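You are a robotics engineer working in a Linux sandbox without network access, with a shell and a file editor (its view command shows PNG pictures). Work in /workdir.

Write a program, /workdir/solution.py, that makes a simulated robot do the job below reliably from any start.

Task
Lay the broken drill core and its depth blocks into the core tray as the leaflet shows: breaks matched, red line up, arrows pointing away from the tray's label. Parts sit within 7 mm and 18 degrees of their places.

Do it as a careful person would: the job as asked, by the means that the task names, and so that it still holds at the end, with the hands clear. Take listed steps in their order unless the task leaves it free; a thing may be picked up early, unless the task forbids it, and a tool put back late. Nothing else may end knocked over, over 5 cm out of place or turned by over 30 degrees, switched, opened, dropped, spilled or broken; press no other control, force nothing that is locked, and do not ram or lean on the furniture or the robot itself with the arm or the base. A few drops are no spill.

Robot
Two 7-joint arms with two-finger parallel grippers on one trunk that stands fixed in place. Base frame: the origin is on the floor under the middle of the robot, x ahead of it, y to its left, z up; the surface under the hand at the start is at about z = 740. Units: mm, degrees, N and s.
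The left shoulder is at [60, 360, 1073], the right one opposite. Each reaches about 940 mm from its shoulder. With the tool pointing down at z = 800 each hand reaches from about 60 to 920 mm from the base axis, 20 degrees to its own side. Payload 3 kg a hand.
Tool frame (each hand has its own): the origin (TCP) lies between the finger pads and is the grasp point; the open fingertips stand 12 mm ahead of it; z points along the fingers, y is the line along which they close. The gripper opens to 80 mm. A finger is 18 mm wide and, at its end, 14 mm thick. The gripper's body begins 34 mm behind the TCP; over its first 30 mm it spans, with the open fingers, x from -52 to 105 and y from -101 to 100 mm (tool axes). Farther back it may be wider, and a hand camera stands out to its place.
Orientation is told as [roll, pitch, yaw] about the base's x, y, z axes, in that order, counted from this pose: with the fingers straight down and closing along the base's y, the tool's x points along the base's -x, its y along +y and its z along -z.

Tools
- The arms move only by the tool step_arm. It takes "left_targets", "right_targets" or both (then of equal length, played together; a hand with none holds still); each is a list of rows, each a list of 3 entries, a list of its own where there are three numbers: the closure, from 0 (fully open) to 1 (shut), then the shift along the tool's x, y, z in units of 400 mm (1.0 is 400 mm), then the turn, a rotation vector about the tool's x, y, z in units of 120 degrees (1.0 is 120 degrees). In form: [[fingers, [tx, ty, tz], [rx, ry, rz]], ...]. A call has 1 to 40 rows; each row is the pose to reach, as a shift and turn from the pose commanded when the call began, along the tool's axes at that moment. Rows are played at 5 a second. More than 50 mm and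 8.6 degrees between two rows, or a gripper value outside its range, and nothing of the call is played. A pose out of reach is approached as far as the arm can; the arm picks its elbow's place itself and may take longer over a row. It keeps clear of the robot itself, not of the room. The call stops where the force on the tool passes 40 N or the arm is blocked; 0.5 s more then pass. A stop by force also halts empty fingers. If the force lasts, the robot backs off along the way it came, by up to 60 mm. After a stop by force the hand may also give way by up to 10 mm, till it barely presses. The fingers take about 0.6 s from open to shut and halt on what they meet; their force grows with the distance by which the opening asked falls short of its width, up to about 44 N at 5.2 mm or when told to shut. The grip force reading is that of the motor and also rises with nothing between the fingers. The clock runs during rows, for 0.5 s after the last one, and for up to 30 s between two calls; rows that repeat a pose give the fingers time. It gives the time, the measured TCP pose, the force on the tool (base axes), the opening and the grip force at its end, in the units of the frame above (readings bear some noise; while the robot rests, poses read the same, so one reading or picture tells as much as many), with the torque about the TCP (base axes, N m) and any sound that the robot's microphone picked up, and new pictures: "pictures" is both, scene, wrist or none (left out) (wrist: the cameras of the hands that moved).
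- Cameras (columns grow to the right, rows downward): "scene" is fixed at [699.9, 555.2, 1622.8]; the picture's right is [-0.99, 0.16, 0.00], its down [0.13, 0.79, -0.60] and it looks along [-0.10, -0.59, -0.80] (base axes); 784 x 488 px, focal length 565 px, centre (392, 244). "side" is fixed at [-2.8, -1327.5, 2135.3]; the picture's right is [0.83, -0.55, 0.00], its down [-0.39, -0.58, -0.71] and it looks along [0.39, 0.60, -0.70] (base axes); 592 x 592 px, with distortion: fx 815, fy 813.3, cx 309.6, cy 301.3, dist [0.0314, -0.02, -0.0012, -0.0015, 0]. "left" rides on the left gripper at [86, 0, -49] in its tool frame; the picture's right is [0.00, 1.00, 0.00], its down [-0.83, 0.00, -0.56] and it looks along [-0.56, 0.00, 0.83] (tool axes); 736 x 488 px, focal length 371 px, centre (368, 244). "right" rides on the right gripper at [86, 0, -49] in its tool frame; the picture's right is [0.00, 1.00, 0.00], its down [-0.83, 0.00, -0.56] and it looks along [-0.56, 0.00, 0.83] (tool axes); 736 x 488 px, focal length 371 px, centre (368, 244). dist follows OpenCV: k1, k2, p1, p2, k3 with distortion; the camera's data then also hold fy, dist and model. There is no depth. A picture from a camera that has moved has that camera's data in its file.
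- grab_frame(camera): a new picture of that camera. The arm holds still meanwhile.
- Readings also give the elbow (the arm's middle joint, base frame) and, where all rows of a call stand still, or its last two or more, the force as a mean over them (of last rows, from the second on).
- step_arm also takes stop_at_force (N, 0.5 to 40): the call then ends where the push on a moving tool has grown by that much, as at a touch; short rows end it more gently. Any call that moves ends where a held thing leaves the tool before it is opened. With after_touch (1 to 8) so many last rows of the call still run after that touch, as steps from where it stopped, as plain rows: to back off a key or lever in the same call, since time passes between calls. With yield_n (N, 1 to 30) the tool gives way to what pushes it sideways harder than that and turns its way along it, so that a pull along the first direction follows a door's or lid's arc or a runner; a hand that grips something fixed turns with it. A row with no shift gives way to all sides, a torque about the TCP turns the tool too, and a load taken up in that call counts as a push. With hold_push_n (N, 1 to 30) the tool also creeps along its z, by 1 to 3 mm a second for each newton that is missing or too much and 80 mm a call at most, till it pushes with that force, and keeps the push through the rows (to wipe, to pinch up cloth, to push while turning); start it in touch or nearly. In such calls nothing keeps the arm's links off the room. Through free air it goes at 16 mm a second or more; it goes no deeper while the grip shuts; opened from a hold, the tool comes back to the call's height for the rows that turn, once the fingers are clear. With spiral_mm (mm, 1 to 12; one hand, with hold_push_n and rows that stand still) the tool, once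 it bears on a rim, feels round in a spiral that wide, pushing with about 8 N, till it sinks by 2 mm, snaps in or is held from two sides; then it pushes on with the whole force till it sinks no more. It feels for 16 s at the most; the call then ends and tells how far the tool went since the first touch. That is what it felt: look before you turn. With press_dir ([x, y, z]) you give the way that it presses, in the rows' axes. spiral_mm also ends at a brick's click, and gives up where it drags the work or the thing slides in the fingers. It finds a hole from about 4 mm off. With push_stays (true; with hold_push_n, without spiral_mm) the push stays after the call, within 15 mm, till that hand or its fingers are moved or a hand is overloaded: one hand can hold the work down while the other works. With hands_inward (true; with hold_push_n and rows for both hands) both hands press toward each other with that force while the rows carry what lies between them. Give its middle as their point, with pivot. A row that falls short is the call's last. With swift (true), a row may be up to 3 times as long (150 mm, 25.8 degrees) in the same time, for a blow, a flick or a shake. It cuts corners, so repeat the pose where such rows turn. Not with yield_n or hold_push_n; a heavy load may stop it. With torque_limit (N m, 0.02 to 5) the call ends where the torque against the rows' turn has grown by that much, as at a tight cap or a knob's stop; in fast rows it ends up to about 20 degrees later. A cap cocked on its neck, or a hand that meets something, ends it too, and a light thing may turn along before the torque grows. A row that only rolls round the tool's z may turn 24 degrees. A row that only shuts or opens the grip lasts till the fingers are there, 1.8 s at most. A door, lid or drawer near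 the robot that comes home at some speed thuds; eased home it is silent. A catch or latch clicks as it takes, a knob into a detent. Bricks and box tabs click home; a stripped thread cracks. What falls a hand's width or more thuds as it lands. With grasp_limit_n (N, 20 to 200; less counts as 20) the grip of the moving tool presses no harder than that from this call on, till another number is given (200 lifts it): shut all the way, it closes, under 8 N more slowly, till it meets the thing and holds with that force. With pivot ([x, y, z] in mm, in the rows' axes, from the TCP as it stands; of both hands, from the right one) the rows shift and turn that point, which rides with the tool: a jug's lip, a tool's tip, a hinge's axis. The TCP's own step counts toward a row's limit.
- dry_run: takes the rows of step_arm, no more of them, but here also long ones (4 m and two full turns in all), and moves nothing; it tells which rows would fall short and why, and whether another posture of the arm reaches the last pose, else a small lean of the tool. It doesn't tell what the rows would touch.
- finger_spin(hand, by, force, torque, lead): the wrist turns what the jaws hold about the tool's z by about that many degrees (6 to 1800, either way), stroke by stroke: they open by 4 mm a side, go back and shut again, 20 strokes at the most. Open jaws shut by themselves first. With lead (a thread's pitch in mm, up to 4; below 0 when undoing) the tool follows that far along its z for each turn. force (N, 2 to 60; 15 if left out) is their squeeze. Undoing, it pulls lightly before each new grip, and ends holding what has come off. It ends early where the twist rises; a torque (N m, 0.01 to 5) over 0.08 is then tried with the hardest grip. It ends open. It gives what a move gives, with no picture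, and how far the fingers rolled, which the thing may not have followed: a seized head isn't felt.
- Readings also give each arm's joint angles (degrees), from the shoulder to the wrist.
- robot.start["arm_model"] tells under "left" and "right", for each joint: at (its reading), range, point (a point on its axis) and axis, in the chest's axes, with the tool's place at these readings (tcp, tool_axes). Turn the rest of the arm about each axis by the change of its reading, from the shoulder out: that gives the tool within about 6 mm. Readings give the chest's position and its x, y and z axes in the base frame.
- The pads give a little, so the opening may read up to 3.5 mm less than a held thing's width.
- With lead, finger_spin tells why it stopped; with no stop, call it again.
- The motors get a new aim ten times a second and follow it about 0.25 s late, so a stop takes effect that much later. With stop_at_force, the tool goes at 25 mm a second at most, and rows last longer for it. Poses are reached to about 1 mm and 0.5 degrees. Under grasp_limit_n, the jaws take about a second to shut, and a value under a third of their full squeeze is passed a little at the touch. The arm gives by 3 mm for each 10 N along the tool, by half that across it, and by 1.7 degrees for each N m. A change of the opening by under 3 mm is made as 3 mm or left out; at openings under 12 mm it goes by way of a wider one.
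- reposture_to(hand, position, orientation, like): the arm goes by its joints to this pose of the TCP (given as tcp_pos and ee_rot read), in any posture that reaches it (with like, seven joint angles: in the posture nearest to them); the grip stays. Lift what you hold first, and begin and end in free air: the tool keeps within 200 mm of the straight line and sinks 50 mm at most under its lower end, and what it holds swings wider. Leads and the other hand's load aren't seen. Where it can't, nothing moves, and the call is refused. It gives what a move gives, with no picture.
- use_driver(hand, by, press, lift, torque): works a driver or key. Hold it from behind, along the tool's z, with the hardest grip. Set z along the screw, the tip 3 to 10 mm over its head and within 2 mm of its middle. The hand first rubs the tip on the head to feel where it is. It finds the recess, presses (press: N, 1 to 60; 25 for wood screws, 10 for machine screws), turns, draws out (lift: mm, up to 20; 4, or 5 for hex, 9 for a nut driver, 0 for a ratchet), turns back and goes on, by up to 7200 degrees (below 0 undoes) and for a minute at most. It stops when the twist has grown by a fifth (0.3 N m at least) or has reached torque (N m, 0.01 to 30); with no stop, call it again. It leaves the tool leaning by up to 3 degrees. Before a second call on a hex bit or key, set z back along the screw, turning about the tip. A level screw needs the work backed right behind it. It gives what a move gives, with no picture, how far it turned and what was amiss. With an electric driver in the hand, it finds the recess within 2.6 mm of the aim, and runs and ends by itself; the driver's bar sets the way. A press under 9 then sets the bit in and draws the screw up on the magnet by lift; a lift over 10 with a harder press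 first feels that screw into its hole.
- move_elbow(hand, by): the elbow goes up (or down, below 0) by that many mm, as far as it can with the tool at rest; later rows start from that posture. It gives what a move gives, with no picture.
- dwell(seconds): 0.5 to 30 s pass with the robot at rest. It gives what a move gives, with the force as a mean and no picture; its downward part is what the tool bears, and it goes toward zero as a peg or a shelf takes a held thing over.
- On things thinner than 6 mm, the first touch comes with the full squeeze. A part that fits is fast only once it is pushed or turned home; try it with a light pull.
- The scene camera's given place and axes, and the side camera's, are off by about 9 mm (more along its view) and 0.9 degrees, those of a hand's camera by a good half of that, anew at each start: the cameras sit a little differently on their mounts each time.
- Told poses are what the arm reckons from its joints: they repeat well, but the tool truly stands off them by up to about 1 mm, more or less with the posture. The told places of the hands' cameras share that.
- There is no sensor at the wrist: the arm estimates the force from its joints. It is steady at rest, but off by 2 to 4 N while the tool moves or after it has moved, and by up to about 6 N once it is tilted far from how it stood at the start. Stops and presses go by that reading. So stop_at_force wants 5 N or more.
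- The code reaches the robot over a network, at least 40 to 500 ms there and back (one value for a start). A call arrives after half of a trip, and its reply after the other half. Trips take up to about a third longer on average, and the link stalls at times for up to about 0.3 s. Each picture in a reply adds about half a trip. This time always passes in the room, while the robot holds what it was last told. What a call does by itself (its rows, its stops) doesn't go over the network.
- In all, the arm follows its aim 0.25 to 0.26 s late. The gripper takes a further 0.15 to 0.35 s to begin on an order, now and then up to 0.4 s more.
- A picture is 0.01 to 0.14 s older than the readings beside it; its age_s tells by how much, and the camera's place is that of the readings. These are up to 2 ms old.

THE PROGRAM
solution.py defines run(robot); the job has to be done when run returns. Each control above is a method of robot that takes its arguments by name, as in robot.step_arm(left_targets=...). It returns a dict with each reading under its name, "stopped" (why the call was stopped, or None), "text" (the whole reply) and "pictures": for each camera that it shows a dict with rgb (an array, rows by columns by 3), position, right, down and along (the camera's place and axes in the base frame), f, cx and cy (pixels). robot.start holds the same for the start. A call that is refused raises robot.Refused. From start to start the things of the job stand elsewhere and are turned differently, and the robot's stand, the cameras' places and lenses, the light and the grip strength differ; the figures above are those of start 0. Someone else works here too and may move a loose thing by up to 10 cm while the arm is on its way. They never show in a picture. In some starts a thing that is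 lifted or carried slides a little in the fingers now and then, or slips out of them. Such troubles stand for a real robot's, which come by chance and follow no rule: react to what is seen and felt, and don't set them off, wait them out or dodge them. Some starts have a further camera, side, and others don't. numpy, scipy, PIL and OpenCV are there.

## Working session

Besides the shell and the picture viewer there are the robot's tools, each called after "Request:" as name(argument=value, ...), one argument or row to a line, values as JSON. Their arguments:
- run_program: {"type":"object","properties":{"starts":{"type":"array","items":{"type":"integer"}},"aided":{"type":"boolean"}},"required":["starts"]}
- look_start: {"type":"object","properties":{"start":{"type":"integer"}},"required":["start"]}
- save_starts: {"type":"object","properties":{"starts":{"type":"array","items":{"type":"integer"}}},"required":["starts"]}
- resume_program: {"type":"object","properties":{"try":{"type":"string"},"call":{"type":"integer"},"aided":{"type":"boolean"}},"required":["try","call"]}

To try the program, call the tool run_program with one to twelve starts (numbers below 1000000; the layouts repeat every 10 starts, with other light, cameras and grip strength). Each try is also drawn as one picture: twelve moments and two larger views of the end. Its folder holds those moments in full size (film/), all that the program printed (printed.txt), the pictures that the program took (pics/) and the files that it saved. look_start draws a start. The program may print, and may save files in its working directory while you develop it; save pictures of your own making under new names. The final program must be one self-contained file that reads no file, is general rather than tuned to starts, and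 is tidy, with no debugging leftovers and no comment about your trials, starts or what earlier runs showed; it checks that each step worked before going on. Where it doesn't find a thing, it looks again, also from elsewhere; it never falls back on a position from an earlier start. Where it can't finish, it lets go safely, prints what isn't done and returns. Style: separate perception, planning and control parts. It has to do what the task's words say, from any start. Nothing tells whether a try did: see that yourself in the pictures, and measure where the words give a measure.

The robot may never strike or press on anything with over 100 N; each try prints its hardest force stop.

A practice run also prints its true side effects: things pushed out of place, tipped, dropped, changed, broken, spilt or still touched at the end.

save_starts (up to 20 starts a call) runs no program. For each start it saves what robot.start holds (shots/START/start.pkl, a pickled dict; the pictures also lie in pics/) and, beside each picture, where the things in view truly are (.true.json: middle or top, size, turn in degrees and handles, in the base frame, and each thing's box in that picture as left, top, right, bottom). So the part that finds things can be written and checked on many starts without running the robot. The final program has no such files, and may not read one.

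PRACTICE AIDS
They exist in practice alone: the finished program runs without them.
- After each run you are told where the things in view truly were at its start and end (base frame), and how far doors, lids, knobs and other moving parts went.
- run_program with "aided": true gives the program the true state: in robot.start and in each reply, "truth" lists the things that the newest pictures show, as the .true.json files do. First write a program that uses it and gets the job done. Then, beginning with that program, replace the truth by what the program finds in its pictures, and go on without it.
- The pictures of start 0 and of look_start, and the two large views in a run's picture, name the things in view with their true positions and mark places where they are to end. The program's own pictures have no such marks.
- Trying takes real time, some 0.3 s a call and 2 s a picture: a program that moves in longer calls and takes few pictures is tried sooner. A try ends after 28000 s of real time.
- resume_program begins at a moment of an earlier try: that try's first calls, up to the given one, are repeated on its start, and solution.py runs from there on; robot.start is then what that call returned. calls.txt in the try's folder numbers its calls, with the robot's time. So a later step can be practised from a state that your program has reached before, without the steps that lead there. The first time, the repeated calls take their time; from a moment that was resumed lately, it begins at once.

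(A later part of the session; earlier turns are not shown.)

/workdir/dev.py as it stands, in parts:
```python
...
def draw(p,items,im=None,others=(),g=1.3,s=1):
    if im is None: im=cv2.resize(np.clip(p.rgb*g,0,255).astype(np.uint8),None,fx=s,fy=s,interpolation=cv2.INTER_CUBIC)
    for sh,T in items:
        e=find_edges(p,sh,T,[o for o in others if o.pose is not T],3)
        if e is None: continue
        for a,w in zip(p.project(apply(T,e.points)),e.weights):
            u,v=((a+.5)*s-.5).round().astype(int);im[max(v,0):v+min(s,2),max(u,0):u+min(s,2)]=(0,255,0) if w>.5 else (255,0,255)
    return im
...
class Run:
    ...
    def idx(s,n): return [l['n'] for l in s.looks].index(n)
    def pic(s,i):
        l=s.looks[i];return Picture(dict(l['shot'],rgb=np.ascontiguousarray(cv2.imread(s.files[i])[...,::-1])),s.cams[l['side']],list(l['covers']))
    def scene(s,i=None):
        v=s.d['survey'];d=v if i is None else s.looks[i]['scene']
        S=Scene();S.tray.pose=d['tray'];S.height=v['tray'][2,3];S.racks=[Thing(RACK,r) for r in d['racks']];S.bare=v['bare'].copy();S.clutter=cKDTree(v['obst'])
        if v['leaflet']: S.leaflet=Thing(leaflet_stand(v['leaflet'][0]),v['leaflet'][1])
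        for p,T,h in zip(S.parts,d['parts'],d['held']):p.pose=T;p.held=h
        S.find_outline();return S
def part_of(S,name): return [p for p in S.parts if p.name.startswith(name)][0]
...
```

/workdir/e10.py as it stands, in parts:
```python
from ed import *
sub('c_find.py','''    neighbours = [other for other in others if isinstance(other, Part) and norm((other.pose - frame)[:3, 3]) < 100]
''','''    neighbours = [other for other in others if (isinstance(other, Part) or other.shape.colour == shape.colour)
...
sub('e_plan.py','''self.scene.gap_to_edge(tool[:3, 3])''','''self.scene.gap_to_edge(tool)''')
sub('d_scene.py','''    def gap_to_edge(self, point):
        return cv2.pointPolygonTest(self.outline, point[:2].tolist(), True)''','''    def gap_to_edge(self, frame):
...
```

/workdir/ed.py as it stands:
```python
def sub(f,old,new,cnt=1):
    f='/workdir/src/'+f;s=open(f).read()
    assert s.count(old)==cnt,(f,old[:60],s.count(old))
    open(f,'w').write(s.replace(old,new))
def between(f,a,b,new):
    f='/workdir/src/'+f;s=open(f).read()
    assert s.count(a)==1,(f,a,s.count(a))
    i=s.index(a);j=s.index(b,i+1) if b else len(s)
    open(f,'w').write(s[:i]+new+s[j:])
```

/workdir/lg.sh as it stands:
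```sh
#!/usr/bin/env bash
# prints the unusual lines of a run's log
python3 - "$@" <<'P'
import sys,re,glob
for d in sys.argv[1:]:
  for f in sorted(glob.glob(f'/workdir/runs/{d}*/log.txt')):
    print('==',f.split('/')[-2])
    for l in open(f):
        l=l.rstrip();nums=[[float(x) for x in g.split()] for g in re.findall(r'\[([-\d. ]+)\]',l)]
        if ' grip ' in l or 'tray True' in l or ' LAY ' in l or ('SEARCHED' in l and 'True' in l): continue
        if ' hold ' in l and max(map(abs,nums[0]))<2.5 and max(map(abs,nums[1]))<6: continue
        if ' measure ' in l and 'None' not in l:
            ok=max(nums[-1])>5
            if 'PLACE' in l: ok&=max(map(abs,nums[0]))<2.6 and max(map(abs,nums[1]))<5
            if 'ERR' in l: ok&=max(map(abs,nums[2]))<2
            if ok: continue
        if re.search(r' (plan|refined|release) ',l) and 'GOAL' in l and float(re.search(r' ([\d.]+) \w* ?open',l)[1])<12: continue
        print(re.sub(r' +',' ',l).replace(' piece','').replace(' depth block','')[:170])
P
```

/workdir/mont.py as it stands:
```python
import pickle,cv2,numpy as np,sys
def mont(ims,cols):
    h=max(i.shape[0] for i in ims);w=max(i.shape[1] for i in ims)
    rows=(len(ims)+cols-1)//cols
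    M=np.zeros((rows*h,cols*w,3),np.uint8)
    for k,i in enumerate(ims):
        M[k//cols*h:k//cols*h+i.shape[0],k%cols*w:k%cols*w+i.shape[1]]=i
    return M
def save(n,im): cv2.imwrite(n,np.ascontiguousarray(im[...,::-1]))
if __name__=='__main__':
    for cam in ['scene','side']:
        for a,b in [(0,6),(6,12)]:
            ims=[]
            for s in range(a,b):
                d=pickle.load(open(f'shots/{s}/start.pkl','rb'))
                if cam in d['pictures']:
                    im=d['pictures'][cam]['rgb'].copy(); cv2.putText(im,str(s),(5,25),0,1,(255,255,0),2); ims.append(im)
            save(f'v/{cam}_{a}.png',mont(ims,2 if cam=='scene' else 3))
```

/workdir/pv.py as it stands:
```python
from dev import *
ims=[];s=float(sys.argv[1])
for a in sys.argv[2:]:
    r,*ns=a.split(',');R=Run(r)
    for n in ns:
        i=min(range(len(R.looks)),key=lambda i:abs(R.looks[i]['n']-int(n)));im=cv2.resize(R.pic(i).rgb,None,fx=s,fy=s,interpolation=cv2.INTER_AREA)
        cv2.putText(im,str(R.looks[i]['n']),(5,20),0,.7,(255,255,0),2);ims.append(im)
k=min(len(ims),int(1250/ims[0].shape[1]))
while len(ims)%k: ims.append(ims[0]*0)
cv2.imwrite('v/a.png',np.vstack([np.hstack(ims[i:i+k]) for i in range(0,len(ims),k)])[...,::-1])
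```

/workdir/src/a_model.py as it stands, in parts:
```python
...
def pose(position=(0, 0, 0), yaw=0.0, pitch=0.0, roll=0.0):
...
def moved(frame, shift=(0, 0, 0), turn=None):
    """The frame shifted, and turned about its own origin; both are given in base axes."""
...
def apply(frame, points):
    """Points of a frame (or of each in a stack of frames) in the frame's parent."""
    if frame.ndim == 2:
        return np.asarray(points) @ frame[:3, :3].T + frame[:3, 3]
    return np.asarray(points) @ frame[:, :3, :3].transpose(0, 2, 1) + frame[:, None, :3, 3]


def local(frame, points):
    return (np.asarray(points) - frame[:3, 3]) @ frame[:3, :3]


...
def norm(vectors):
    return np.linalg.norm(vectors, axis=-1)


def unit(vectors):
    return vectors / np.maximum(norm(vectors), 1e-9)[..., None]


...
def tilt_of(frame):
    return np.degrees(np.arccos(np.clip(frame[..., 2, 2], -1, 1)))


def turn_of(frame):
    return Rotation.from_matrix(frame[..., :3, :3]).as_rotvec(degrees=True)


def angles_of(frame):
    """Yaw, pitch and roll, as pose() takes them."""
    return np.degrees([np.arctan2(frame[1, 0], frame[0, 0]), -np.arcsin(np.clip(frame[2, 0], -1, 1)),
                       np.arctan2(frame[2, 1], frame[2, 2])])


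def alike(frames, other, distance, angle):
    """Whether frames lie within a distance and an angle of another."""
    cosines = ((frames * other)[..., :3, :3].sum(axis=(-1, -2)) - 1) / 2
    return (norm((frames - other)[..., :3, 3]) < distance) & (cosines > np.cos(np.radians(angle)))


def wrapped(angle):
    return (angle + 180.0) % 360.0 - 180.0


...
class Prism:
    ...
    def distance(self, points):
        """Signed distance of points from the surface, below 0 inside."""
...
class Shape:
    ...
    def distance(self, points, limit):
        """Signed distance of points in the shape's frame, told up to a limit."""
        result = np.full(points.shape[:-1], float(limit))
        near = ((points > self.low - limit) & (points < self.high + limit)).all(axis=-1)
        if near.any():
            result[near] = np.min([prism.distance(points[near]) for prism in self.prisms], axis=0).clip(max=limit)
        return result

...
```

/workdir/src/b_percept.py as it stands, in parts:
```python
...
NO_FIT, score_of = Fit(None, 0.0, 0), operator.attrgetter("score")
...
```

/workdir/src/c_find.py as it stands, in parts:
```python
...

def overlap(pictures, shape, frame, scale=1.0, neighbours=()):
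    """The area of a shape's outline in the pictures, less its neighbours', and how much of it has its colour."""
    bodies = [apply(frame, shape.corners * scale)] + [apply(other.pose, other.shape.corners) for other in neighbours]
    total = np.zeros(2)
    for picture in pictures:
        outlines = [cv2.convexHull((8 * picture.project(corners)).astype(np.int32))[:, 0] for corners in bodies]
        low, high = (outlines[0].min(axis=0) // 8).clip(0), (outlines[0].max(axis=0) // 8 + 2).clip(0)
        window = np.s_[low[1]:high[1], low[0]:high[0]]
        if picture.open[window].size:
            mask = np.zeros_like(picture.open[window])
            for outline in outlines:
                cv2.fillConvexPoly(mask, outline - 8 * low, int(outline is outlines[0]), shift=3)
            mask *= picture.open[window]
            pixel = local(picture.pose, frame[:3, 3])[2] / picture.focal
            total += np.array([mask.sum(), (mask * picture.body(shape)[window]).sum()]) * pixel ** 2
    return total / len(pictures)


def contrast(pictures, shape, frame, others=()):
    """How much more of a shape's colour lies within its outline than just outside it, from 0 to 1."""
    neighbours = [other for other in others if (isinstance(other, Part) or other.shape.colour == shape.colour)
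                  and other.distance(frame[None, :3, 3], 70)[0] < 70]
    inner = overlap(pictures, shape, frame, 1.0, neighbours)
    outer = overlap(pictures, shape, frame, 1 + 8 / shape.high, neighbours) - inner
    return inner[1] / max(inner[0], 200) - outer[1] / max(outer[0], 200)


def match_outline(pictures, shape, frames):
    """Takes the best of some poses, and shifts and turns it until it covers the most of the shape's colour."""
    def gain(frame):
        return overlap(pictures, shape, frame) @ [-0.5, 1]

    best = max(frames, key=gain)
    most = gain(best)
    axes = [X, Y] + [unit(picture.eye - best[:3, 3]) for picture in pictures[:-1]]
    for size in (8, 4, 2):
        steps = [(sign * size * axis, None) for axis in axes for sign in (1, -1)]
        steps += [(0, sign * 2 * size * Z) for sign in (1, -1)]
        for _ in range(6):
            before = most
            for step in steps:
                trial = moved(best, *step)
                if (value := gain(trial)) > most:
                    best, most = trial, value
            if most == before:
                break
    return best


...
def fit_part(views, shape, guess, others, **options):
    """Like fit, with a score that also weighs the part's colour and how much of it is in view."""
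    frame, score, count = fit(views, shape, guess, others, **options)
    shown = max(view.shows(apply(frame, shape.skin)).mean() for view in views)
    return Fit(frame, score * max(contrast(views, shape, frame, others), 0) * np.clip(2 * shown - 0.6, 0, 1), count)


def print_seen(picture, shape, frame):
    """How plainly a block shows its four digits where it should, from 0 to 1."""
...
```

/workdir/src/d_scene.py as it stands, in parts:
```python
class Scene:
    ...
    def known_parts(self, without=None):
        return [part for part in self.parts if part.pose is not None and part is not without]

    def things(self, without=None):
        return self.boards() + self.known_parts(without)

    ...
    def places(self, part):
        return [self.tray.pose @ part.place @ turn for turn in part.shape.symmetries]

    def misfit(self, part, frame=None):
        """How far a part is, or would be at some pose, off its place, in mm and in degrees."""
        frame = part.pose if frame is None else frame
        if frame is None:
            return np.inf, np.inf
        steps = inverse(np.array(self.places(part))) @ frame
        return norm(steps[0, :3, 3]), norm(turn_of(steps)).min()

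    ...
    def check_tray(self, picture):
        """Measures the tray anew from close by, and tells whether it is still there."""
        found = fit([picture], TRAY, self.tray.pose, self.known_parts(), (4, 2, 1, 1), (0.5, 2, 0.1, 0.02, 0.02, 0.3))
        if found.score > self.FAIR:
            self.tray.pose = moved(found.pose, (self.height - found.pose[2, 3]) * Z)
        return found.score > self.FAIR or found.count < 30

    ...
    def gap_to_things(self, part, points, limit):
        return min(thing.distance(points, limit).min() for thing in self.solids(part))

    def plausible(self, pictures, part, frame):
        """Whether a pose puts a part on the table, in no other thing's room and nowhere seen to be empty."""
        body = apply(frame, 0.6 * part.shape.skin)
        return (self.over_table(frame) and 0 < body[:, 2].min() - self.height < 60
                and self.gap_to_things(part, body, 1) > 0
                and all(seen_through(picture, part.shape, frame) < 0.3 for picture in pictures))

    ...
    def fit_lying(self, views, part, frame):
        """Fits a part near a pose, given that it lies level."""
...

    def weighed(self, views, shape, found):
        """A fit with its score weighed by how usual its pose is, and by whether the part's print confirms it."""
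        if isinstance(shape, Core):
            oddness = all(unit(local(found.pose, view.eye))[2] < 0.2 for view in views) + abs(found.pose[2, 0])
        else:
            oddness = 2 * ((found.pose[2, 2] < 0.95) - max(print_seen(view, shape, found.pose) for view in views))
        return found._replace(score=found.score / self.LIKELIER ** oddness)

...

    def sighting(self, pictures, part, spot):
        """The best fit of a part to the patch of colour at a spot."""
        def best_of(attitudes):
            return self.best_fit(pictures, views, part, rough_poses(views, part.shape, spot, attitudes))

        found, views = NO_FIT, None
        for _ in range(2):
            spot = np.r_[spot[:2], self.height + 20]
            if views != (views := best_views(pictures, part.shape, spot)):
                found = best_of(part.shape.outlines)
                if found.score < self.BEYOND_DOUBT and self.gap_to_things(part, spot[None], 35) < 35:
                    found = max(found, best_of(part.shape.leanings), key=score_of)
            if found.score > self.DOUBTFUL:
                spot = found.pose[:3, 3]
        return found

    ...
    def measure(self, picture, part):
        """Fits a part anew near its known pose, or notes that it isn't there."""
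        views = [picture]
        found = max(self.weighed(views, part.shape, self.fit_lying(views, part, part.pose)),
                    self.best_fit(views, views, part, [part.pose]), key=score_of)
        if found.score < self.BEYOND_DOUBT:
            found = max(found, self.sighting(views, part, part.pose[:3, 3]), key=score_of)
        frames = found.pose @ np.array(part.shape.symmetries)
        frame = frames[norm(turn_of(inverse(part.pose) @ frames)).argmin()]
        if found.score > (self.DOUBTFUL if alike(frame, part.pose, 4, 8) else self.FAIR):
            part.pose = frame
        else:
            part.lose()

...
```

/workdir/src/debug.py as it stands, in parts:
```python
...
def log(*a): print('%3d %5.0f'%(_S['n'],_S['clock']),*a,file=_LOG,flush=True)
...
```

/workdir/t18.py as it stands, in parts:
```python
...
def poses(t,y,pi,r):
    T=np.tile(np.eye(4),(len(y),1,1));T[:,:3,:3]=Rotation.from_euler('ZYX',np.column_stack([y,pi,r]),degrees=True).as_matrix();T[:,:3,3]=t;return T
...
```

View /workdir/v/a.png

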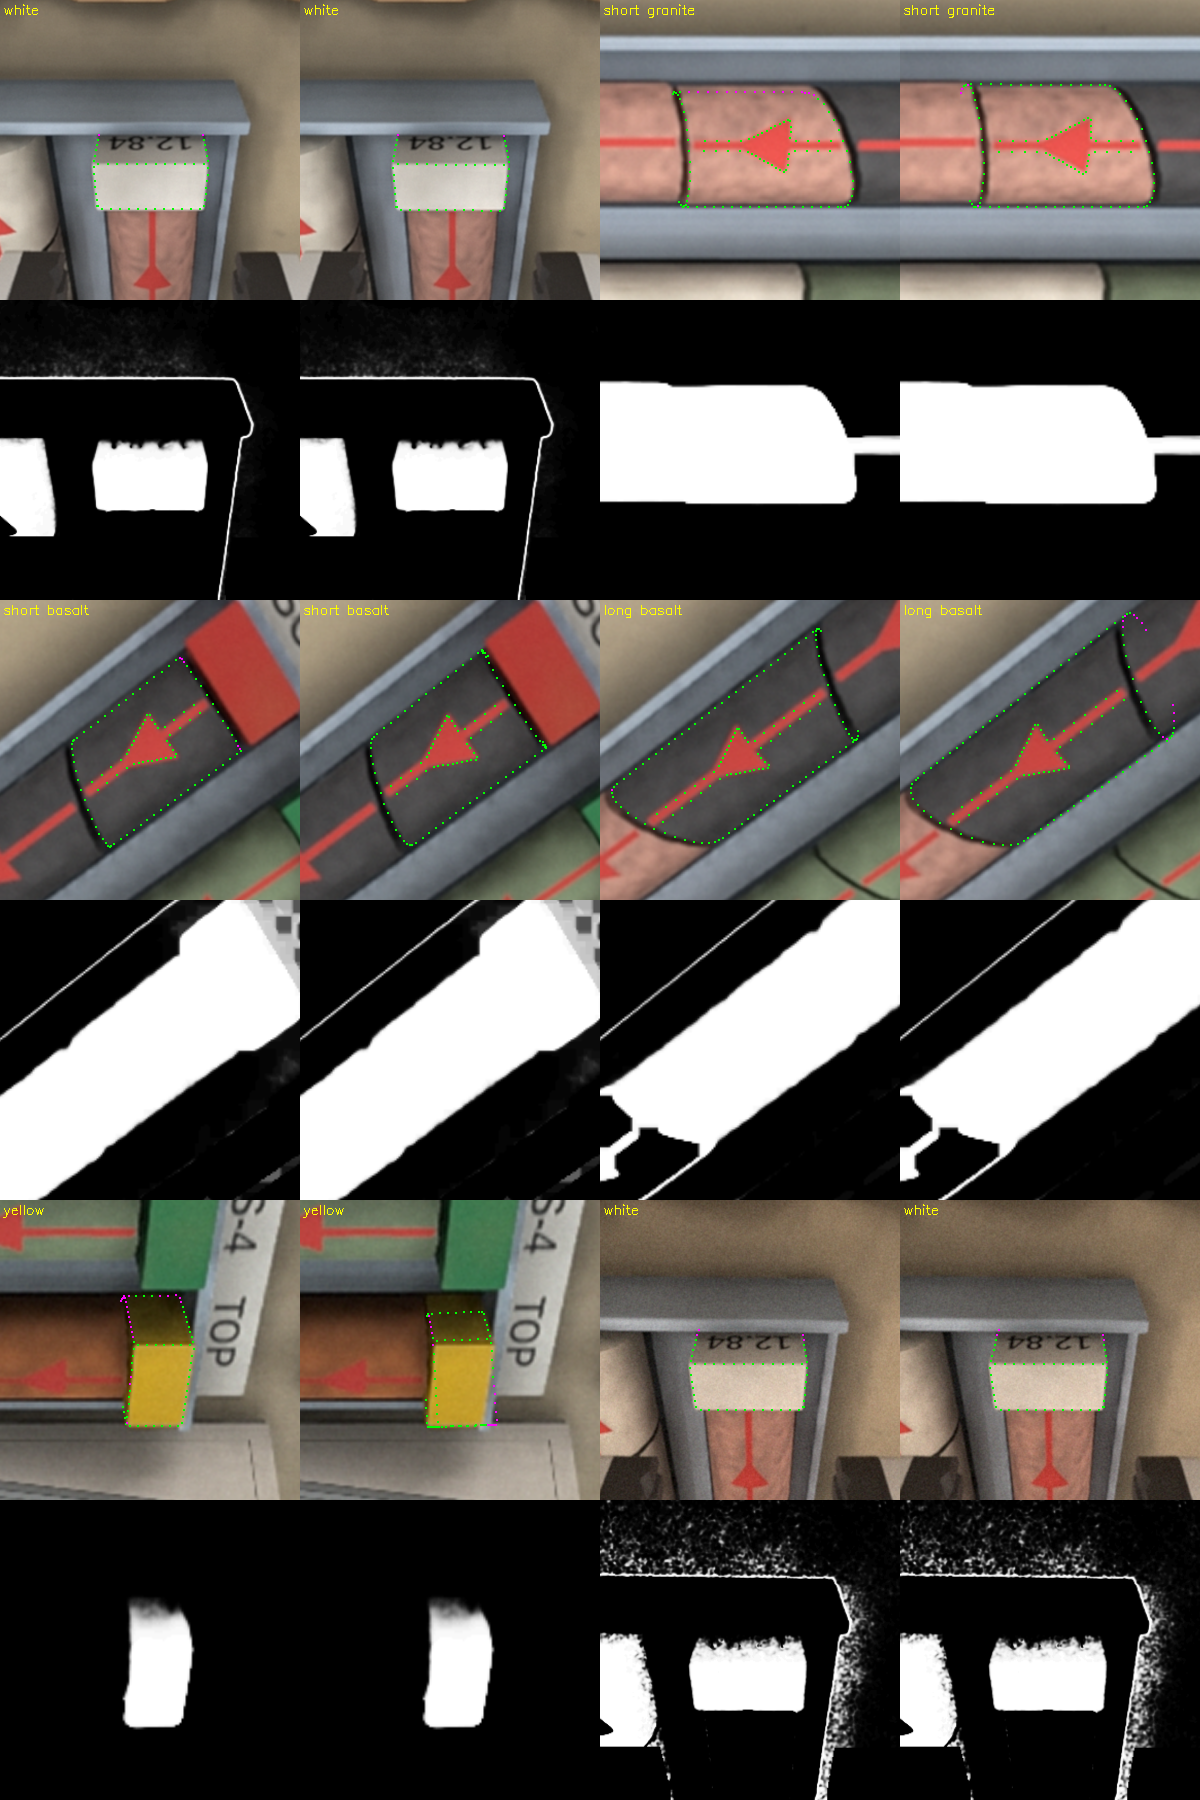

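```bash
cd /workdir && cat > t36.py <<'E'
from dev import *
R=Run('018_start34');i=R.idx(321);S=R.scene(i);v=R.pic(i)
print({k:x for k,x in R.looks[i]['shot'].items()});print({k:(c.mount[:3,3],turn_of(c.mount)) for k,c in R.cams.items()})
for q in S.parts:
    t=R.looks[i]['truth'].get(q.name)
    if t: q.pose=moved(q.pose,np.array(t['centre'])-apply(q.pose,(q.shape.low+q.shape.high)/2));print(t)
im=draw(v,[(t.shape,t.pose) for t in S.things()],others=S.things(),s=3)
cv2.imwrite('v/a.png',im[100:1000,750:2208,::-1])
E
python t36.py
```

```text
{'position': array([ 666.6, -203.9, 1002.7]), 'right': array([0., 1., 0.]), 'down': array([ 0.94, -0.  ,  0.33]), 'along': array([ 0.33,  0.  , -0.94]), 'f': 370.6, 'cx': 368.0, 'cy': 244.0, 'age_s': 0.026}
{'left': (array([-3.62, -0.84,  2.23]), array([ 0.  , -0.1 ,  0.24])), 'right': (array([ -0.26,   0.57, -16.3 ]), array([ 0.55,  0.06, -0.19]))}
{'name': 'yellow depth block', 'centre': [773.0, 33.0, 765.0], 'size': [20.0, 37.0, 40.0], 'yaw': -90.0, 'tilt': 0, 'foot_top_z': [745.0, 785.0]}
{'name': 'short laterite piece', 'centre': [773.0, -10.0, 763.0], 'size': [65.0, 36.0, 36.0], 'yaw': -90.0, 'tilt': 0, 'foot_top_z': [745.0, 781.0]}
{'name': 'long laterite piece', 'centre': [774.0, -78.0, 763.0], 'size': [96.0, 36.0, 36.0], 'yaw': -90.0, 'tilt': 0, 'foot_top_z': [745.0, 781.0]}
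{'name': 'short sandstone piece', 'centre': [774.0, -150.0, 763.0], 'size': [64.0, 36.0, 36.0], 'yaw': -90.0, 'tilt': 0, 'foot_top_z': [745.0, 781.0]}
{'name': 'long sandstone piece', 'centre': [773.0, -214.0, 763.0], 'size': [96.0, 36.0, 36.0], 'yaw': -90.0, 'tilt': 0, 'foot_top_z': [745.0, 781.0]}
{'name': 'green depth block', 'centre': [715.0, 31.0, 765.0], 'size': [20.0, 37.0, 40.0], 'yaw': 90.0, 'tilt': 0, 'foot_top_z': [745.0, 785.0]}
{'name': 'long marl piece', 'centre': [715.0, -26.0, 763.0], 'size': [94.0, 36.0, 36.0], 'yaw': -90.0, 'tilt': 0, 'foot_top_z': [745.0, 781.0]}
{'name': 'short marl piece', 'centre': [715.0, -91.0, 763.0], 'size': [66.0, 36.0, 36.0], 'yaw': -90.0, 'tilt': 0, 'foot_top_z': [745.0, 781.0]}
{'name': 'long limestone piece', 'centre': [715.0, -163.0, 763.0], 'size': [93.0, 36.0, 36.0], 'yaw': -90.0, 'tilt': 0, 'foot_top_z': [745.0, 781.0]}
{'name': 'short limestone piece', 'centre': [715.0, -230.0, 763.0], 'size': [64.0, 36.0, 36.0], 'yaw': -90.0, 'tilt': 0, 'foot_top_z': [745.0, 781.0]}
{'name': 'red depth block', 'centre': [657.0, 34.0, 765.0], 'size': [20.0, 37.0, 40.0], 'yaw': 90.0, 'tilt': 0, 'foot_top_z': [745.0, 785.0]}
{'name': 'short basalt piece', 'centre': [656.0, -7.0, 763.0], 'size': [58.0, 36.0, 36.0], 'yaw': -90.0, 'tilt': 0, 'foot_top_z': [745.0, 781.0]}
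{'name': 'long basalt piece', 'centre': [657.0, -73.0, 763.0], 'size': [92.0, 36.0, 36.0], 'yaw': -90.0, 'tilt': 0, 'foot_top_z': [745.0, 781.0]}
{'name': 'short granite piece', 'centre': [657.0, -134.0, 763.0], 'size': [61.0, 36.0, 36.0], 'yaw': -90.0, 'tilt': 0, 'foot_top_z': [745.0, 781.0]}
{'name': 'long granite piece', 'centre': [657.0, -200.0, 763.0], 'size': [80.0, 36.0, 36.0], 'yaw': -90.0, 'tilt': 0, 'foot_top_z': [745.0, 781.0]}
{'name': 'white depth block', 'centre': [657.0, -252.0, 765.0], 'size': [20.0, 37.0, 40.0], 'yaw': -90.0, 'tilt': 0, 'foot_top_z': [745.0, 785.0]}
```

View /workdir/v/a.png

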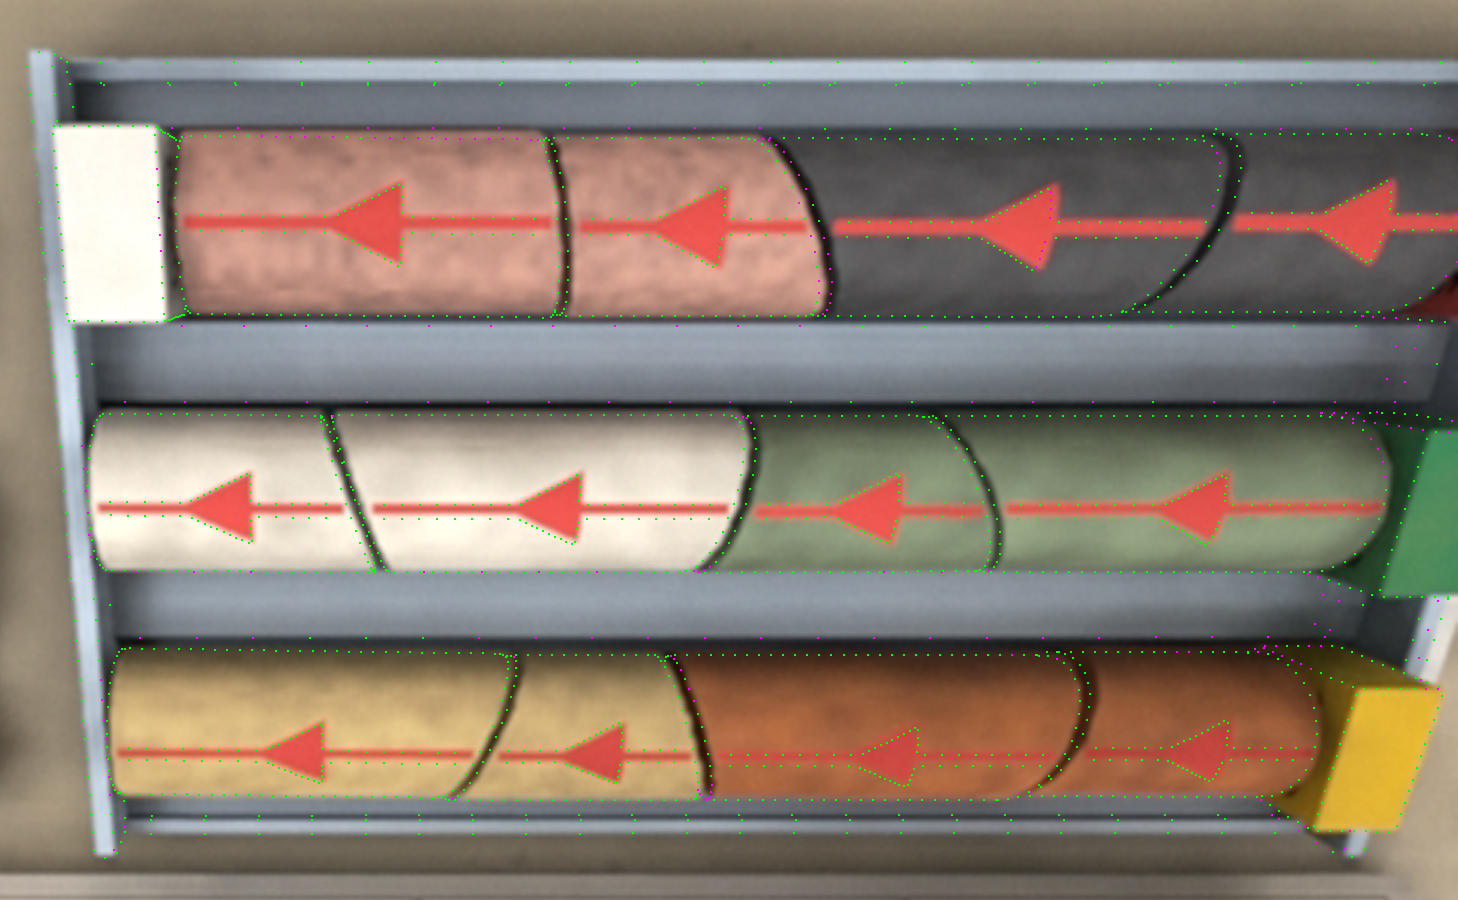

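```bash
cd /workdir && cat ed.py && cat > evm.py <<'E'
# replays every measure() of aided runs and compares with the truth
from dev import *
from multiprocessing import Pool
def err(p,T,t):
    if T is None: return None
    c=apply(T,(p.shape.low+p.shape.high)/2)
    return np.r_[c-t['centre'],wrapped(2*(angles_of(T)[0]-t['yaw']))/2,min(tilt_of(T),90)-min(t.get('tilt',0),90)]
def job(d):
    R=Run(d);out=[];calls={}
    for l in open(d+'/log.txt'):
        m=re.match(r' *(\d+) +\d+ +measure (\w+ \w+ \w+)',l)
        if m: calls.setdefault(int(m[1]),[]).append(m[2])
    for n,names in calls.items():
        i=R.idx(n);S=R.scene(i);v=R.pic(i);tr=R.looks[i]['truth']
        for q in S.known_parts():
            t=tr.get(q.name)
            if t and norm(err(q,q.pose,t)[:3])>5 and norm(err(q,S.places(q)[0],t)[:3])<4 and t['tilt']<15 and S.misfit(q)[0]<30: q.pose=S.places(q)[0]
        if len(names)>1: S.check_tray(v)
        for name in names:
            p=part_of(S,name);t=tr.get(name)
            if p.pose is None or t is None: continue
            e0=err(p,p.pose,t);t0=time.time();S.measure(v,p)
            out.append((os.path.basename(d),n,name,len(names)>1,e0,err(p,p.pose,t),t,time.time()-t0))
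    return out
if __name__=='__main__':
    ds=[d for a in sys.argv[2:] for d in sorted(glob.glob(f'/workdir/runs/{a}*')) if os.path.exists(d+'/state.pkl')]
    with Pool(2) as P: res=sum(P.map(job,ds,1),[])
    pickle.dump(res,open(f'v/evm_{sys.argv[1]}.pkl','wb'))
    bad=0
    for d,n,name,insp,e0,e,t,dt in res:
        if (e is None and norm(e0[:3])<10) or (e is not None and (norm(e[:3])>4 or abs(e[4])>8 and t['tilt']<30)):
            bad+=1;print(d,n,name,'I' if insp else '',e0.round(0),'->',None if e is None else e.round(0),'z',t['centre'][2],'tilt',t['tilt'])
    print(len(res),'bad',bad,'time %.0f'%sum(r[-1] for r in res))
E
timeout 570 python evm.py base 018 014 016
```

```text
def sub(f,old,new,cnt=1):
    f='/workdir/src/'+f;s=open(f).read()
    assert s.count(old)==cnt,(f,old[:60],s.count(old))
    open(f,'w').write(s.replace(old,new))
def between(f,a,b,new):
    f='/workdir/src/'+f;s=open(f).read()
    assert s.count(a)==1,(f,a,s.count(a))
    i=s.index(a);j=s.index(b,i+1) if b else len(s)
    open(f,'w').write(s[:i]+new+s[j:])
018_start31 402 short granite piece I [-0. -1. -0. -0.  0.] -> [ 2. -6. 18.  0.  7.] z 763.0 tilt 0
018_start31 413 short granite piece I [ 2. -1. -0. -0.  2.] -> [ 2. -5. 18. -0.  7.] z 763.0 tilt 0
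018_start31 413 white depth block I [ 0.  0. -0. -0.  0.] -> [ 0.  1.  6. -0.  3.] z 765.0 tilt 0
018_start31 427 white depth block  [-0. -0. -0. -1.  0.] -> [ 0.  0. 10.  0. 90.] z 765.0 tilt 0
018_start31 429 short granite piece I [ 1. -1. -0. -0.  2.] -> [ 2. -5. 17. -0.  6.] z 763.0 tilt 0
018_start31 435 yellow depth block I [-1. -1. -0. -0.  0.] -> [ 5.  1.  3.  3. 46.] z 765.0 tilt 0
018_start34 321 short granite piece I [ 0.  0. -0. -0.  0.] -> [ 0. -5. 15.  0.  2.] z 763.0 tilt 0
018_start34 323 short basalt piece I [ 0.  0. -0. -0.  1.] -> [1. 2. 7. 0. 5.] z 763.0 tilt 0
018_start34 323 long basalt piece I [-0.  0. -0. -0.  1.] -> [ 1. 11. 22. -1.  7.] z 763.0 tilt 0
018_start34 344 short basalt piece I [ 1. -1. -0.  0.  1.] -> [ 0.  2.  8. -0.  7.] z 763.0 tilt 0
018_start34 344 long basalt piece I [-0.  0. -0. -0.  1.] -> [ 1. 11. 22. -1.  7.] z 763.0 tilt 0
018_start34 363 short basalt piece I [ 1. -2. -0. -0.  1.] -> [ 0. -1. 10. -0.  1.] z 763.0 tilt 0
018_start34 363 long basalt piece I [-0.  0. -0. -0.  1.] -> [ 1.  9. 22. -0.  4.] z 763.0 tilt 0
018_start34 378 short basalt piece I [ 1. -1. -0.  0.  1.] -> [1. 1. 6. 0. 3.] z 763.0 tilt 0
018_start34 378 long basalt piece I [-0. -1. -0. -0.  2.] -> [ 1.  7. 15. -1.  7.] z 763.0 tilt 0
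018_start39 138 short sandstone piece  [-17.  56.  -0.  14. -89.] -> [ 6. -2. -0. -0.  0.] z 758.0 tilt 144
016_start21 401 short sandstone piece  [-3. -2. -0.  0.  0.] -> [ 4.  2. -0. -0.  0.] z 758.0 tilt 108
016_start23 717 short granite piece I [ 1. -1.  1. -0.  3.] -> [ 1. -5. 15.  1.  3.] z 763.0 tilt 0
016_start23 937 short granite piece I [ 1. -1.  1. -0.  3.] -> [ 1. -5. 15.  1.  4.] z 763.0 tilt 0
016_start25 164 yellow depth block  [  9.   1.  -0. -35.   0.] -> [  3.   1.  12. -67.   0.] z 750.0 tilt 90
2246 bad 20 time 514
```

```bash
cd /workdir && cat > e.py <<'E'
from ed import *
sub('c_find.py','''def overlap(pictures, shape, frame, scale=1.0, neighbours=()):
    """The area of a shape's outline in the pictures, less its neighbours', and how much of it has its colour."""
    bodies = [apply(frame, shape.corners * scale)] + [apply(other.pose, other.shape.corners) for other in neighbours]
    total = np.zeros(2)
''','''def overlap(pictures, shape, frame, scale=1.0, covers=()):
    """The area of a shape's outline in the pictures, less some convex covers', and how much of it has its colour."""
    bodies, total = [apply(frame, shape.corners * scale), *covers], np.zeros(2)
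''')
between('c_find.py','def contrast(','def match_outline','''def contrast(pictures, shape, frame, others=()):
    """How much more of a shape's colour lies within its outline than just outside it, from 0 to 1.

    Neighbours are left out where they are tall enough to hide the shape, or have its colour.
    """
    covers = [apply(other.pose, prism.corners)
              for other in others if other.distance(frame[None, :3, 3], 70)[0] < 70
              for prism in other.shape.prisms if np.ptp(prism.corners[:, 2]) > 25 or other.shape.colour == shape.colour]
    inner = overlap(pictures, shape, frame, 1.0, covers)
    outer = overlap(pictures, shape, frame, 1 + 8 / shape.high, covers) - inner
    return inner[1] / max(inner[0], 200) - outer[1] / max(outer[0], 200)


''')
between('d_scene.py','    def weighed(','    def sighting','''    def weighed(self, views, part, found):
        """A fit with its score weighed by how usual its pose is, and by whether the part's print confirms it."""
        frame = found.pose
        if isinstance(part.shape, Core):
            oddness = all(unit(local(frame, view.eye))[2] < 0.2 for view in views) + abs(frame[2, 0])
        else:
            oddness = 2 * ((frame[2, 2] < 0.95) - max(print_seen(view, part.shape, frame) for view in views))
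        oddness -= 2 * np.less(self.misfit(part, frame), (5, 12)).all()
        return found._replace(score=found.score / self.LIKELIER ** oddness)

    def best_fit(self, pictures, views, part, guesses):
        """The best plausible fit of a part to some of the pictures, from any of some rough poses.

        Where a part has room to lie level, it is unlikely to hang above that in much the same attitude.
        """
        fits, size = [], norm(part.shape.high)
        for guess in guesses:
            free = fit_part(views, part.shape, guess, self.things(part))
            if free.score > 0.1:
                lying = self.fit_lying(views, part, free.pose)
                rise = free.pose[2, 3] - lying.pose[2, 3]
                if rise < 3 and alike(free.pose, lying.pose, 15, np.degrees(7 / size)):
                    free = free._replace(pose=lying.pose)
                elif alike(free.pose, lying.pose, 60, np.degrees(max(rise, 7) / size)):
                    afloat = self.gap_to_things(part, apply(lying.pose, part.shape.skin), 1) > -4
                    free = free._replace(score=free.score / self.LIKELIER ** (4 * afloat))
                fits += [lying, free]
        return max((self.weighed(views, part, found) for found in fits if self.plausible(pictures, part, found.pose)),
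                   key=score_of, default=NO_FIT)

''')
sub('d_scene.py','self.weighed(views, part.shape, self.fit_lying','self.weighed(views, part, self.fit_lying')
E
python e.py && timeout 570 python evm.py new 018 014 016
```

```text
018_start39 138 short sandstone piece  [-17.  56.  -0.  14. -89.] -> [ 6. -2. -0. -0.  0.] z 758.0 tilt 144
016_start21 401 short sandstone piece  [-3. -2. -0.  0.  0.] -> [ 4.  2. -0. -0.  0.] z 758.0 tilt 108
016_start25 164 yellow depth block  [  9.   1.  -0. -35.   0.] -> [  3.   1.  12. -67.   0.] z 750.0 tilt 90
2246 bad 3 time 271
```

```bash
cd /workdir && timeout 570 python evm.py new15 015 017 ; python pv.py .8 016_start25,164 018_start39,138; grep -n -B6 -A12 "^164 " runs/016_start25/log.txt | cut -c1-200 | head -40
```

```text
017_start5 60 short marl piece  [ 16.   3.   0.  -0. -32.] -> [ 1. -6.  0. -1.  0.] z 758.0 tilt 108
017_start5 62 short marl piece  [ 1. -6.  0. -1.  0.] -> [ 1. -5.  0. -1.  0.] z 758.0 tilt 108
451 bad 2 time 80
95-157   348   SEARCHED yellow depth block True
96-157   348   plan NO MOVE
97-157   348 INSPECT
98-160   355    tray True [ 714.4 -259.   740.1][-90.  -0.  -0.]
99-160   355    FOUND green depth block [ 604.  -252.   760.1][35.9 -0.   0. ] ERR [ 2.  -2.   0.1] -1 tilt 180
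100-162   359    tray True [ 714.4 -258.8  740.1][-90.  -0.  -0.]
101:164   361    measure yellow depth block [ 547.5 -231.8  762.2][  2.3 -33.3 179.1] ERR [ 2.5  1.2 12.3] -67 tilt 90 scores [2.5 2.5 2.3 2.7 3.6 3.5 3.2 4.2 3.2 1.9 2.3 3.2 1.7 4.2 3.1 2.5 2.5 2.9 3
102:164   361 INSPECT
103-167   367    tray True [ 714.6 -259.1  740.1][-90.  -0.  -0.]
104-169   370    tray True [ 714.5 -259.2  740.1][-90.  -0.  -0.]
105-169   370 LAY yellow depth block [ 547.5 -231.8  762.2][  2.3 -33.3 179.1]
106-169   370   SEARCHED yellow depth block True
107-169   370   plan green depth block right 3.2 open 44 lift 0.0 REST [ 544.  -152.   760.1][ 0. -0.  0.] 1.7s
108-171   375    measure green depth block [ 601.7 -248.7  760. ][-142.3    0.   180. ] ERR [-0.3  1.3  0.1] 1 tilt 180 scores [ 3.2  5.   5.   3.4  4.2  4.2  3.8  4.3  3.5  3.3  4.   4.   4.4 10.2  2
109-171   375   SEARCHED yellow depth block True
110-171   375   plan green depth block right 93.2 open 28 lift 0.0 REST [ 544.  -152.   760.1][180.  -0. 180.] 1.9s
111-173   383    measure green depth block [ 601.4 -249.2  760. ][-142.8    0.   180. ] ERR [-0.6  0.8  0.1] 0 tilt 180 scores [10.7 10.7  8.5]
112-175   389    grip r 0 gap 20.0 [ 601.  -249.   774.1] yaw 127 tilt 15 lean 0 F [-2.3 -0.2 -0.7]
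113-178   393    hold [ 0.2 -0.3  0.3][ 0.3 -0.1 -0. ] ERR [-1.1  1.1 -0.1] -0 tilt 179
114-178   393    tray True [ 714.5 -259.5  740.1][-89.9  -0.   -0. ]
```

View /workdir/v/a.png

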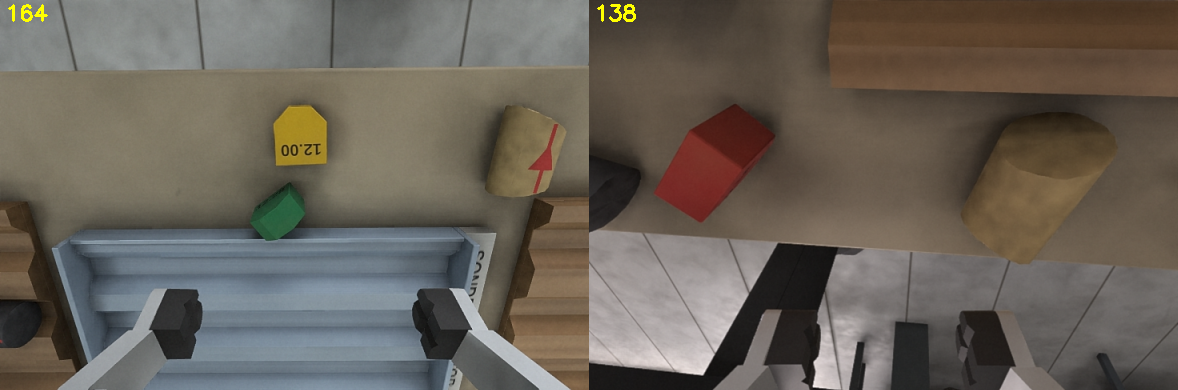

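```bash
cd /workdir && cat > e.py <<'E'
from ed import *
sub('c_find.py',"steps += [(0, sign * 2 * size * Z) for sign in (1, -1)]","steps += [(0, turn * Z) for turn in (2 * size, -2 * size, 90, -90, 180)]")
E
python e.py; timeout 570 python evm.py new15 016_start25; ./lg.sh 018_start39 018_start35 018_start38 | cut -c1-150
```

```text
756 bad 0 time 70
== 018_start39
 52 100 survey True [715. -60. 739.8][-90. -0. 0.] 2 racks, leaflet [ 0. 108.8 -0. ] missing [] 294s
 67 166 refined NO MOVE
 67 166 plan short laterite right 18.6 squar open 44 lift 0.0 REST [ 544. -276. 757.8][180. -0. 0.] 2.9s
112 271 plan short sandstone left 19.8 squar open 44 lift 0.0 REST [ 540. -276. 757.8][ 0. -0. 0.] 4.0s
138 338 measure short sandstone [ 562.8 -333.5 757.7][-14.2 0. 139.7] ERR [ 5.6 -2. -0.3] -0 tilt 144 scores [0. 0. 3.8 6.8 6.1]
138 338 plan short sandstone right 108.9 squar open 44 lift 1.4 REST [544. 136. 757.8][ 45. -0. 108.] 7.0s
141 353 plan short sandstone right 109.2 squar open 44 lift 1.4 REST [544. 136. 757.8][-135. -0. -108.] 7.9s
151 386 release short sandstone right 62.6 squar open 44 lift 4.0 REST [544. 136. 757.8][-135. -0. -108.] 0.0s
155 393 plan short sandstone right 78.4 squar open 44 lift 0.0 REST [544. 136. 757.8][-135. -0. -72.] 7.7s
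163 420 hold [0.2 1.5 0. ][-8. -0.8 -0.6] ERR [ 0.6 -0.6 -1.8] -2 tilt 68
167 427 plan short sandstone left 42.7 squar open 44 lift 0.0 REST [544. 136. 757.8][ 45. -0. -36.] 4.3s
201 515 measure short sandstone PLACE [-1.4 1.6 -0. ][ 0.4 0. -8.6] ERR [ 1. -0.3 -0.2] 0 tilt 9 scores [8. 8. 8.2]
242 617 plan short marl right 21.0 touch open 80 lift 0.0 REST [ 925.9 -337.7 757.8][-108.5 0. 0.3] 1.2s
253 647 plan short marl right 27.9 squar open 44 lift 0.0 REST [540. 172. 757.8][180. -0. 0.] 2.1s
253 647 route False 0.6s [ 866.5 -363.8 820.9] yaw 98 tilt 21 lean -18 -> [ 907.3 -331.3 822.3] yaw -135 tilt 50 lean 6
255 657 plan short marl right 32.9 squar open 44 lift 0.0 REST [540. 172. 757.8][180. -0. 0.] 2.8s
258 666 refined short marl right 18.0 squar open 44 lift 0.0 REST [540. 172. 757.8][180. -0. 0.] 0.0s
348 888 plan long basalt left 68.7 squar open 44 lift 0.0 REST [540. 172. 757.8][180. -0. 54.] 4.8s
350 897 refined NO MOVE
350 897 plan long basalt left 62.0 skew_ open 80 lift 0.0 REST [540. 172. 757.8][ 0. -0. 90.] 1.3s
353 908 refined long basalt left 15.1 skew_ open 80 lift 0.0 REST [540. 172. 757.8][ 0. -0. 90.] 0.7s
367 943 plan long basalt right 137.8 squar open 44 lift 0.0 REST [540. 172. 757.8][ 180. -0. -144.] 0.7s
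376 965 plan long basalt right 63.0 squar open 44 lift 0.0 REST [540. 172. 757.8][ 0. -0. 54.] 9.9s
388 997 plan long basalt left 17.5 touch open 80 lift 0.0 REST [541.5 198.2 757.7][ 0. 0. 57.] 0.3s
396 1019 ! stopped in row 17 (left hand): the force on the tool changed by as much as was asked; the []
397 1021 short left [591.6 164.2 799. ] yaw -90 tilt 12 lean 12 aim [591. 164.4 794.8] yaw -90 tilt 12 lean 12
455 1155 measure white PLACE [ 0.5 -0. -0. ][ 0.1 0. -0. ] ERR [ 0.3 -0.8 -0.3] 0 scores [3.1 3.1 3.9 1.1 0.9 0.9 1.3 3.1 1.2 1.1 0.6 1.8 1. 1. 0.7 1.
455 1155 INSPECT
457 1161 measure short sandstone PLACE [-1.6 1.7 -0. ][-0.8 0. -8.6] ERR [ 0.8 -0.3 -0.3] -1 tilt 9 scores [9.3 9.4 9.4]
465 1188 END real 1308s cpu 191s 356 MB worst seen [2.1 8.6] true tilt 9
== 018_start35
 54 87 survey True [ 714.5 -259.7 739.9][-89.9 -0. 0. ] 2 racks, leaflet [ 0.2 108.8 -0. ] missing [] 306s
 80 172 plan long laterite left 24.4 squar open 44 lift 0.0 REST [ 556. -272. 757.9][ 0. -0. 0.] 2.5s
165 352 plan short marl right 16.0 skew_ open 68 lift 0.0 REST [ 552. -176. 757.9][45. -0. 0.] 1.2s
167 359 refined short marl right 12.9 skew_ open 68 lift 0.0 REST [ 552. -176. 757.9][45. -0. 0.] 0.6s
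204 436 plan short limestone left 19.9 squar open 44 lift 0.0 REST [ 552. -176. 757.9][ 0. -0. 0.] 0.7s
266 567 refined long basalt right 13.5 squar open 44 lift 3.5 GOAL 0.0s
287 614 ! stopped in row 7 (right hand): the held thing left the tool; the commanded pose is now the []
288 616 short right [646.9 182.2 827.8] yaw -163 tilt 17 lean -6 aim [ 656.3 -274.1 827.4] yaw 89 tilt 20 lean -5
297 633 FOUND short granite [633.7 221.5 757.9][-12.7 0. -72.2] ERR [-0.2 -0.8 -0.1] 0 tilt 72
297 633 plan short granite right 77.2 squar open 44 lift 0.0 REST [ 552. -176. 757.9][ 0. -0. -72.] 15.1s
314 684 plan short granite left 17.5 touch open 80 lift 0.0 REST [ 553.1 -201.1 757.9][ 0.6 -0. -72.8] 0.4s
323 706 short left [ 503.7 -155.1 798.4] yaw -106 tilt 12 lean -11 aim [ 503.3 -152.9 795. ] yaw -106 tilt 12 lean -12
327 713 short left [ 514. -191.4 845.5] yaw -106 tilt 12 lean -12 aim [ 513.8 -192.7 851.9] yaw -106 tilt 11 lean -11
351 765 ! stopped in row 14 (right hand): the held thing left the tool; the commanded pose is now th []
352 766 short right [ 646.2 -491.6 825.6] yaw -11 tilt 0 lean 0 aim [ 657. -351.8 825.1] yaw 90 tilt 0 lean -0
356 770 FOUND long granite [ 645. -509.3 776.9][156.8 -0. -0.6] ERR [ 0.2 0.2 -1.1] -1
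367 792 INSPECT
384 834 measure white PLACE [-1. 0.3 0. ][ 0.3 -0. 0. ] ERR [-0.1 -0.5 -0.1] 1 scores [2.8 2.9 3.6 2.9 0.8 0.8 1.7 3.7 2.8 1.2 0.5 1.1 0.7 0.6 0.7 1.4
384 834 INSPECT
388 847 INSPECT
396 874 END real 1061s cpu 180s 293 MB worst seen [2. 3.] true tilt 0
== 018_start38
 53 91 survey True [715. -60.4 740.3][-89.9 -0. 0. ] 2 racks, leaflet [ 0.1 108.8 -0. ] missing ['long marl'] 295s
 66 144 FOUND long marl [872.1 282.3 758.3][-92.1 -0. -0.2] ERR [-0.1 -0.7 0.3] -0
 93 204 measure long laterite [782.3 227. 766.3][-86.8 0. -0.2] ERR [ 0.3 -2.2 0.3] 0 scores [9.4 9.4 9.4]
108 238 measure short sandstone None scores [0. 0. 0.]
108 238 LOST short sandstone None
114 252 FOUND short sandstone [556.9 2.3 758.3][ 61. -0. 159.6] ERR [0.7 1.8 0.3] 0 tilt 126
114 252 plan short sandstone left 122.8 squar open 44 lift 0.0 REST [556. 52. 758.3][ 0. -0. 126.] 7.9s
116 265 plan short sandstone right 122.7 squar open 44 lift 0.0 REST [556. 52. 758.3][ 180. -0. -126.] 8.0s
122 287 plan short sandstone left 34.5 touch open 80 lift 0.0 REST [578.8 -11.8 758.3][ 61.2 -0. -124.3] 0.1s
130 308 short left [536.3 -45.6 798.9] yaw -15 tilt 12 lean -12 aim [535.8 -45. 795.3] yaw -15 tilt 12 lean -12
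134 315 short left [568.4 -51.2 845.8] yaw -15 tilt 12 lean -12 aim [569.6 -52.1 852.7] yaw -15 tilt 11 lean -11
135 315 plan short sandstone left 17.5 touch open 80 lift 0.0 REST [593. -20.3 758.3][ 61.2 0. -71.9] 0.1s
140 330 short left [588.5 39. 798.8] yaw 151 tilt 11 lean -11 aim [587.7 40.5 795.4] yaw 151 tilt 12 lean -12
144 337 short left [613.1 14.2 845.7] yaw 151 tilt 12 lean -12 aim [613.4 13.7 852.6] yaw 151 tilt 11 lean -11
307 707 measure short granite PLACE [ 1.4 -0.1 0. ][-0.3 0. -0.4] ERR [-0.4 -2.1 0.3] -0 scores [9.6 9.6 9.6]
335 766 measure white PLACE [-0.2 0. 0. ][ 0.4 -0. 0. ] ERR [ 0.6 -0.3 0.3] 0 scores [2.8 2.8 3.3 2.8 1.4 0.9 0.8 3.3 2.8 1.2 2.8 0.8 0.5 1.2 1.2 2.8 
335 766 INSPECT
344 797 END real 912s cpu 148s 294 MB worst seen [1.2 2.8] true tilt 0
```

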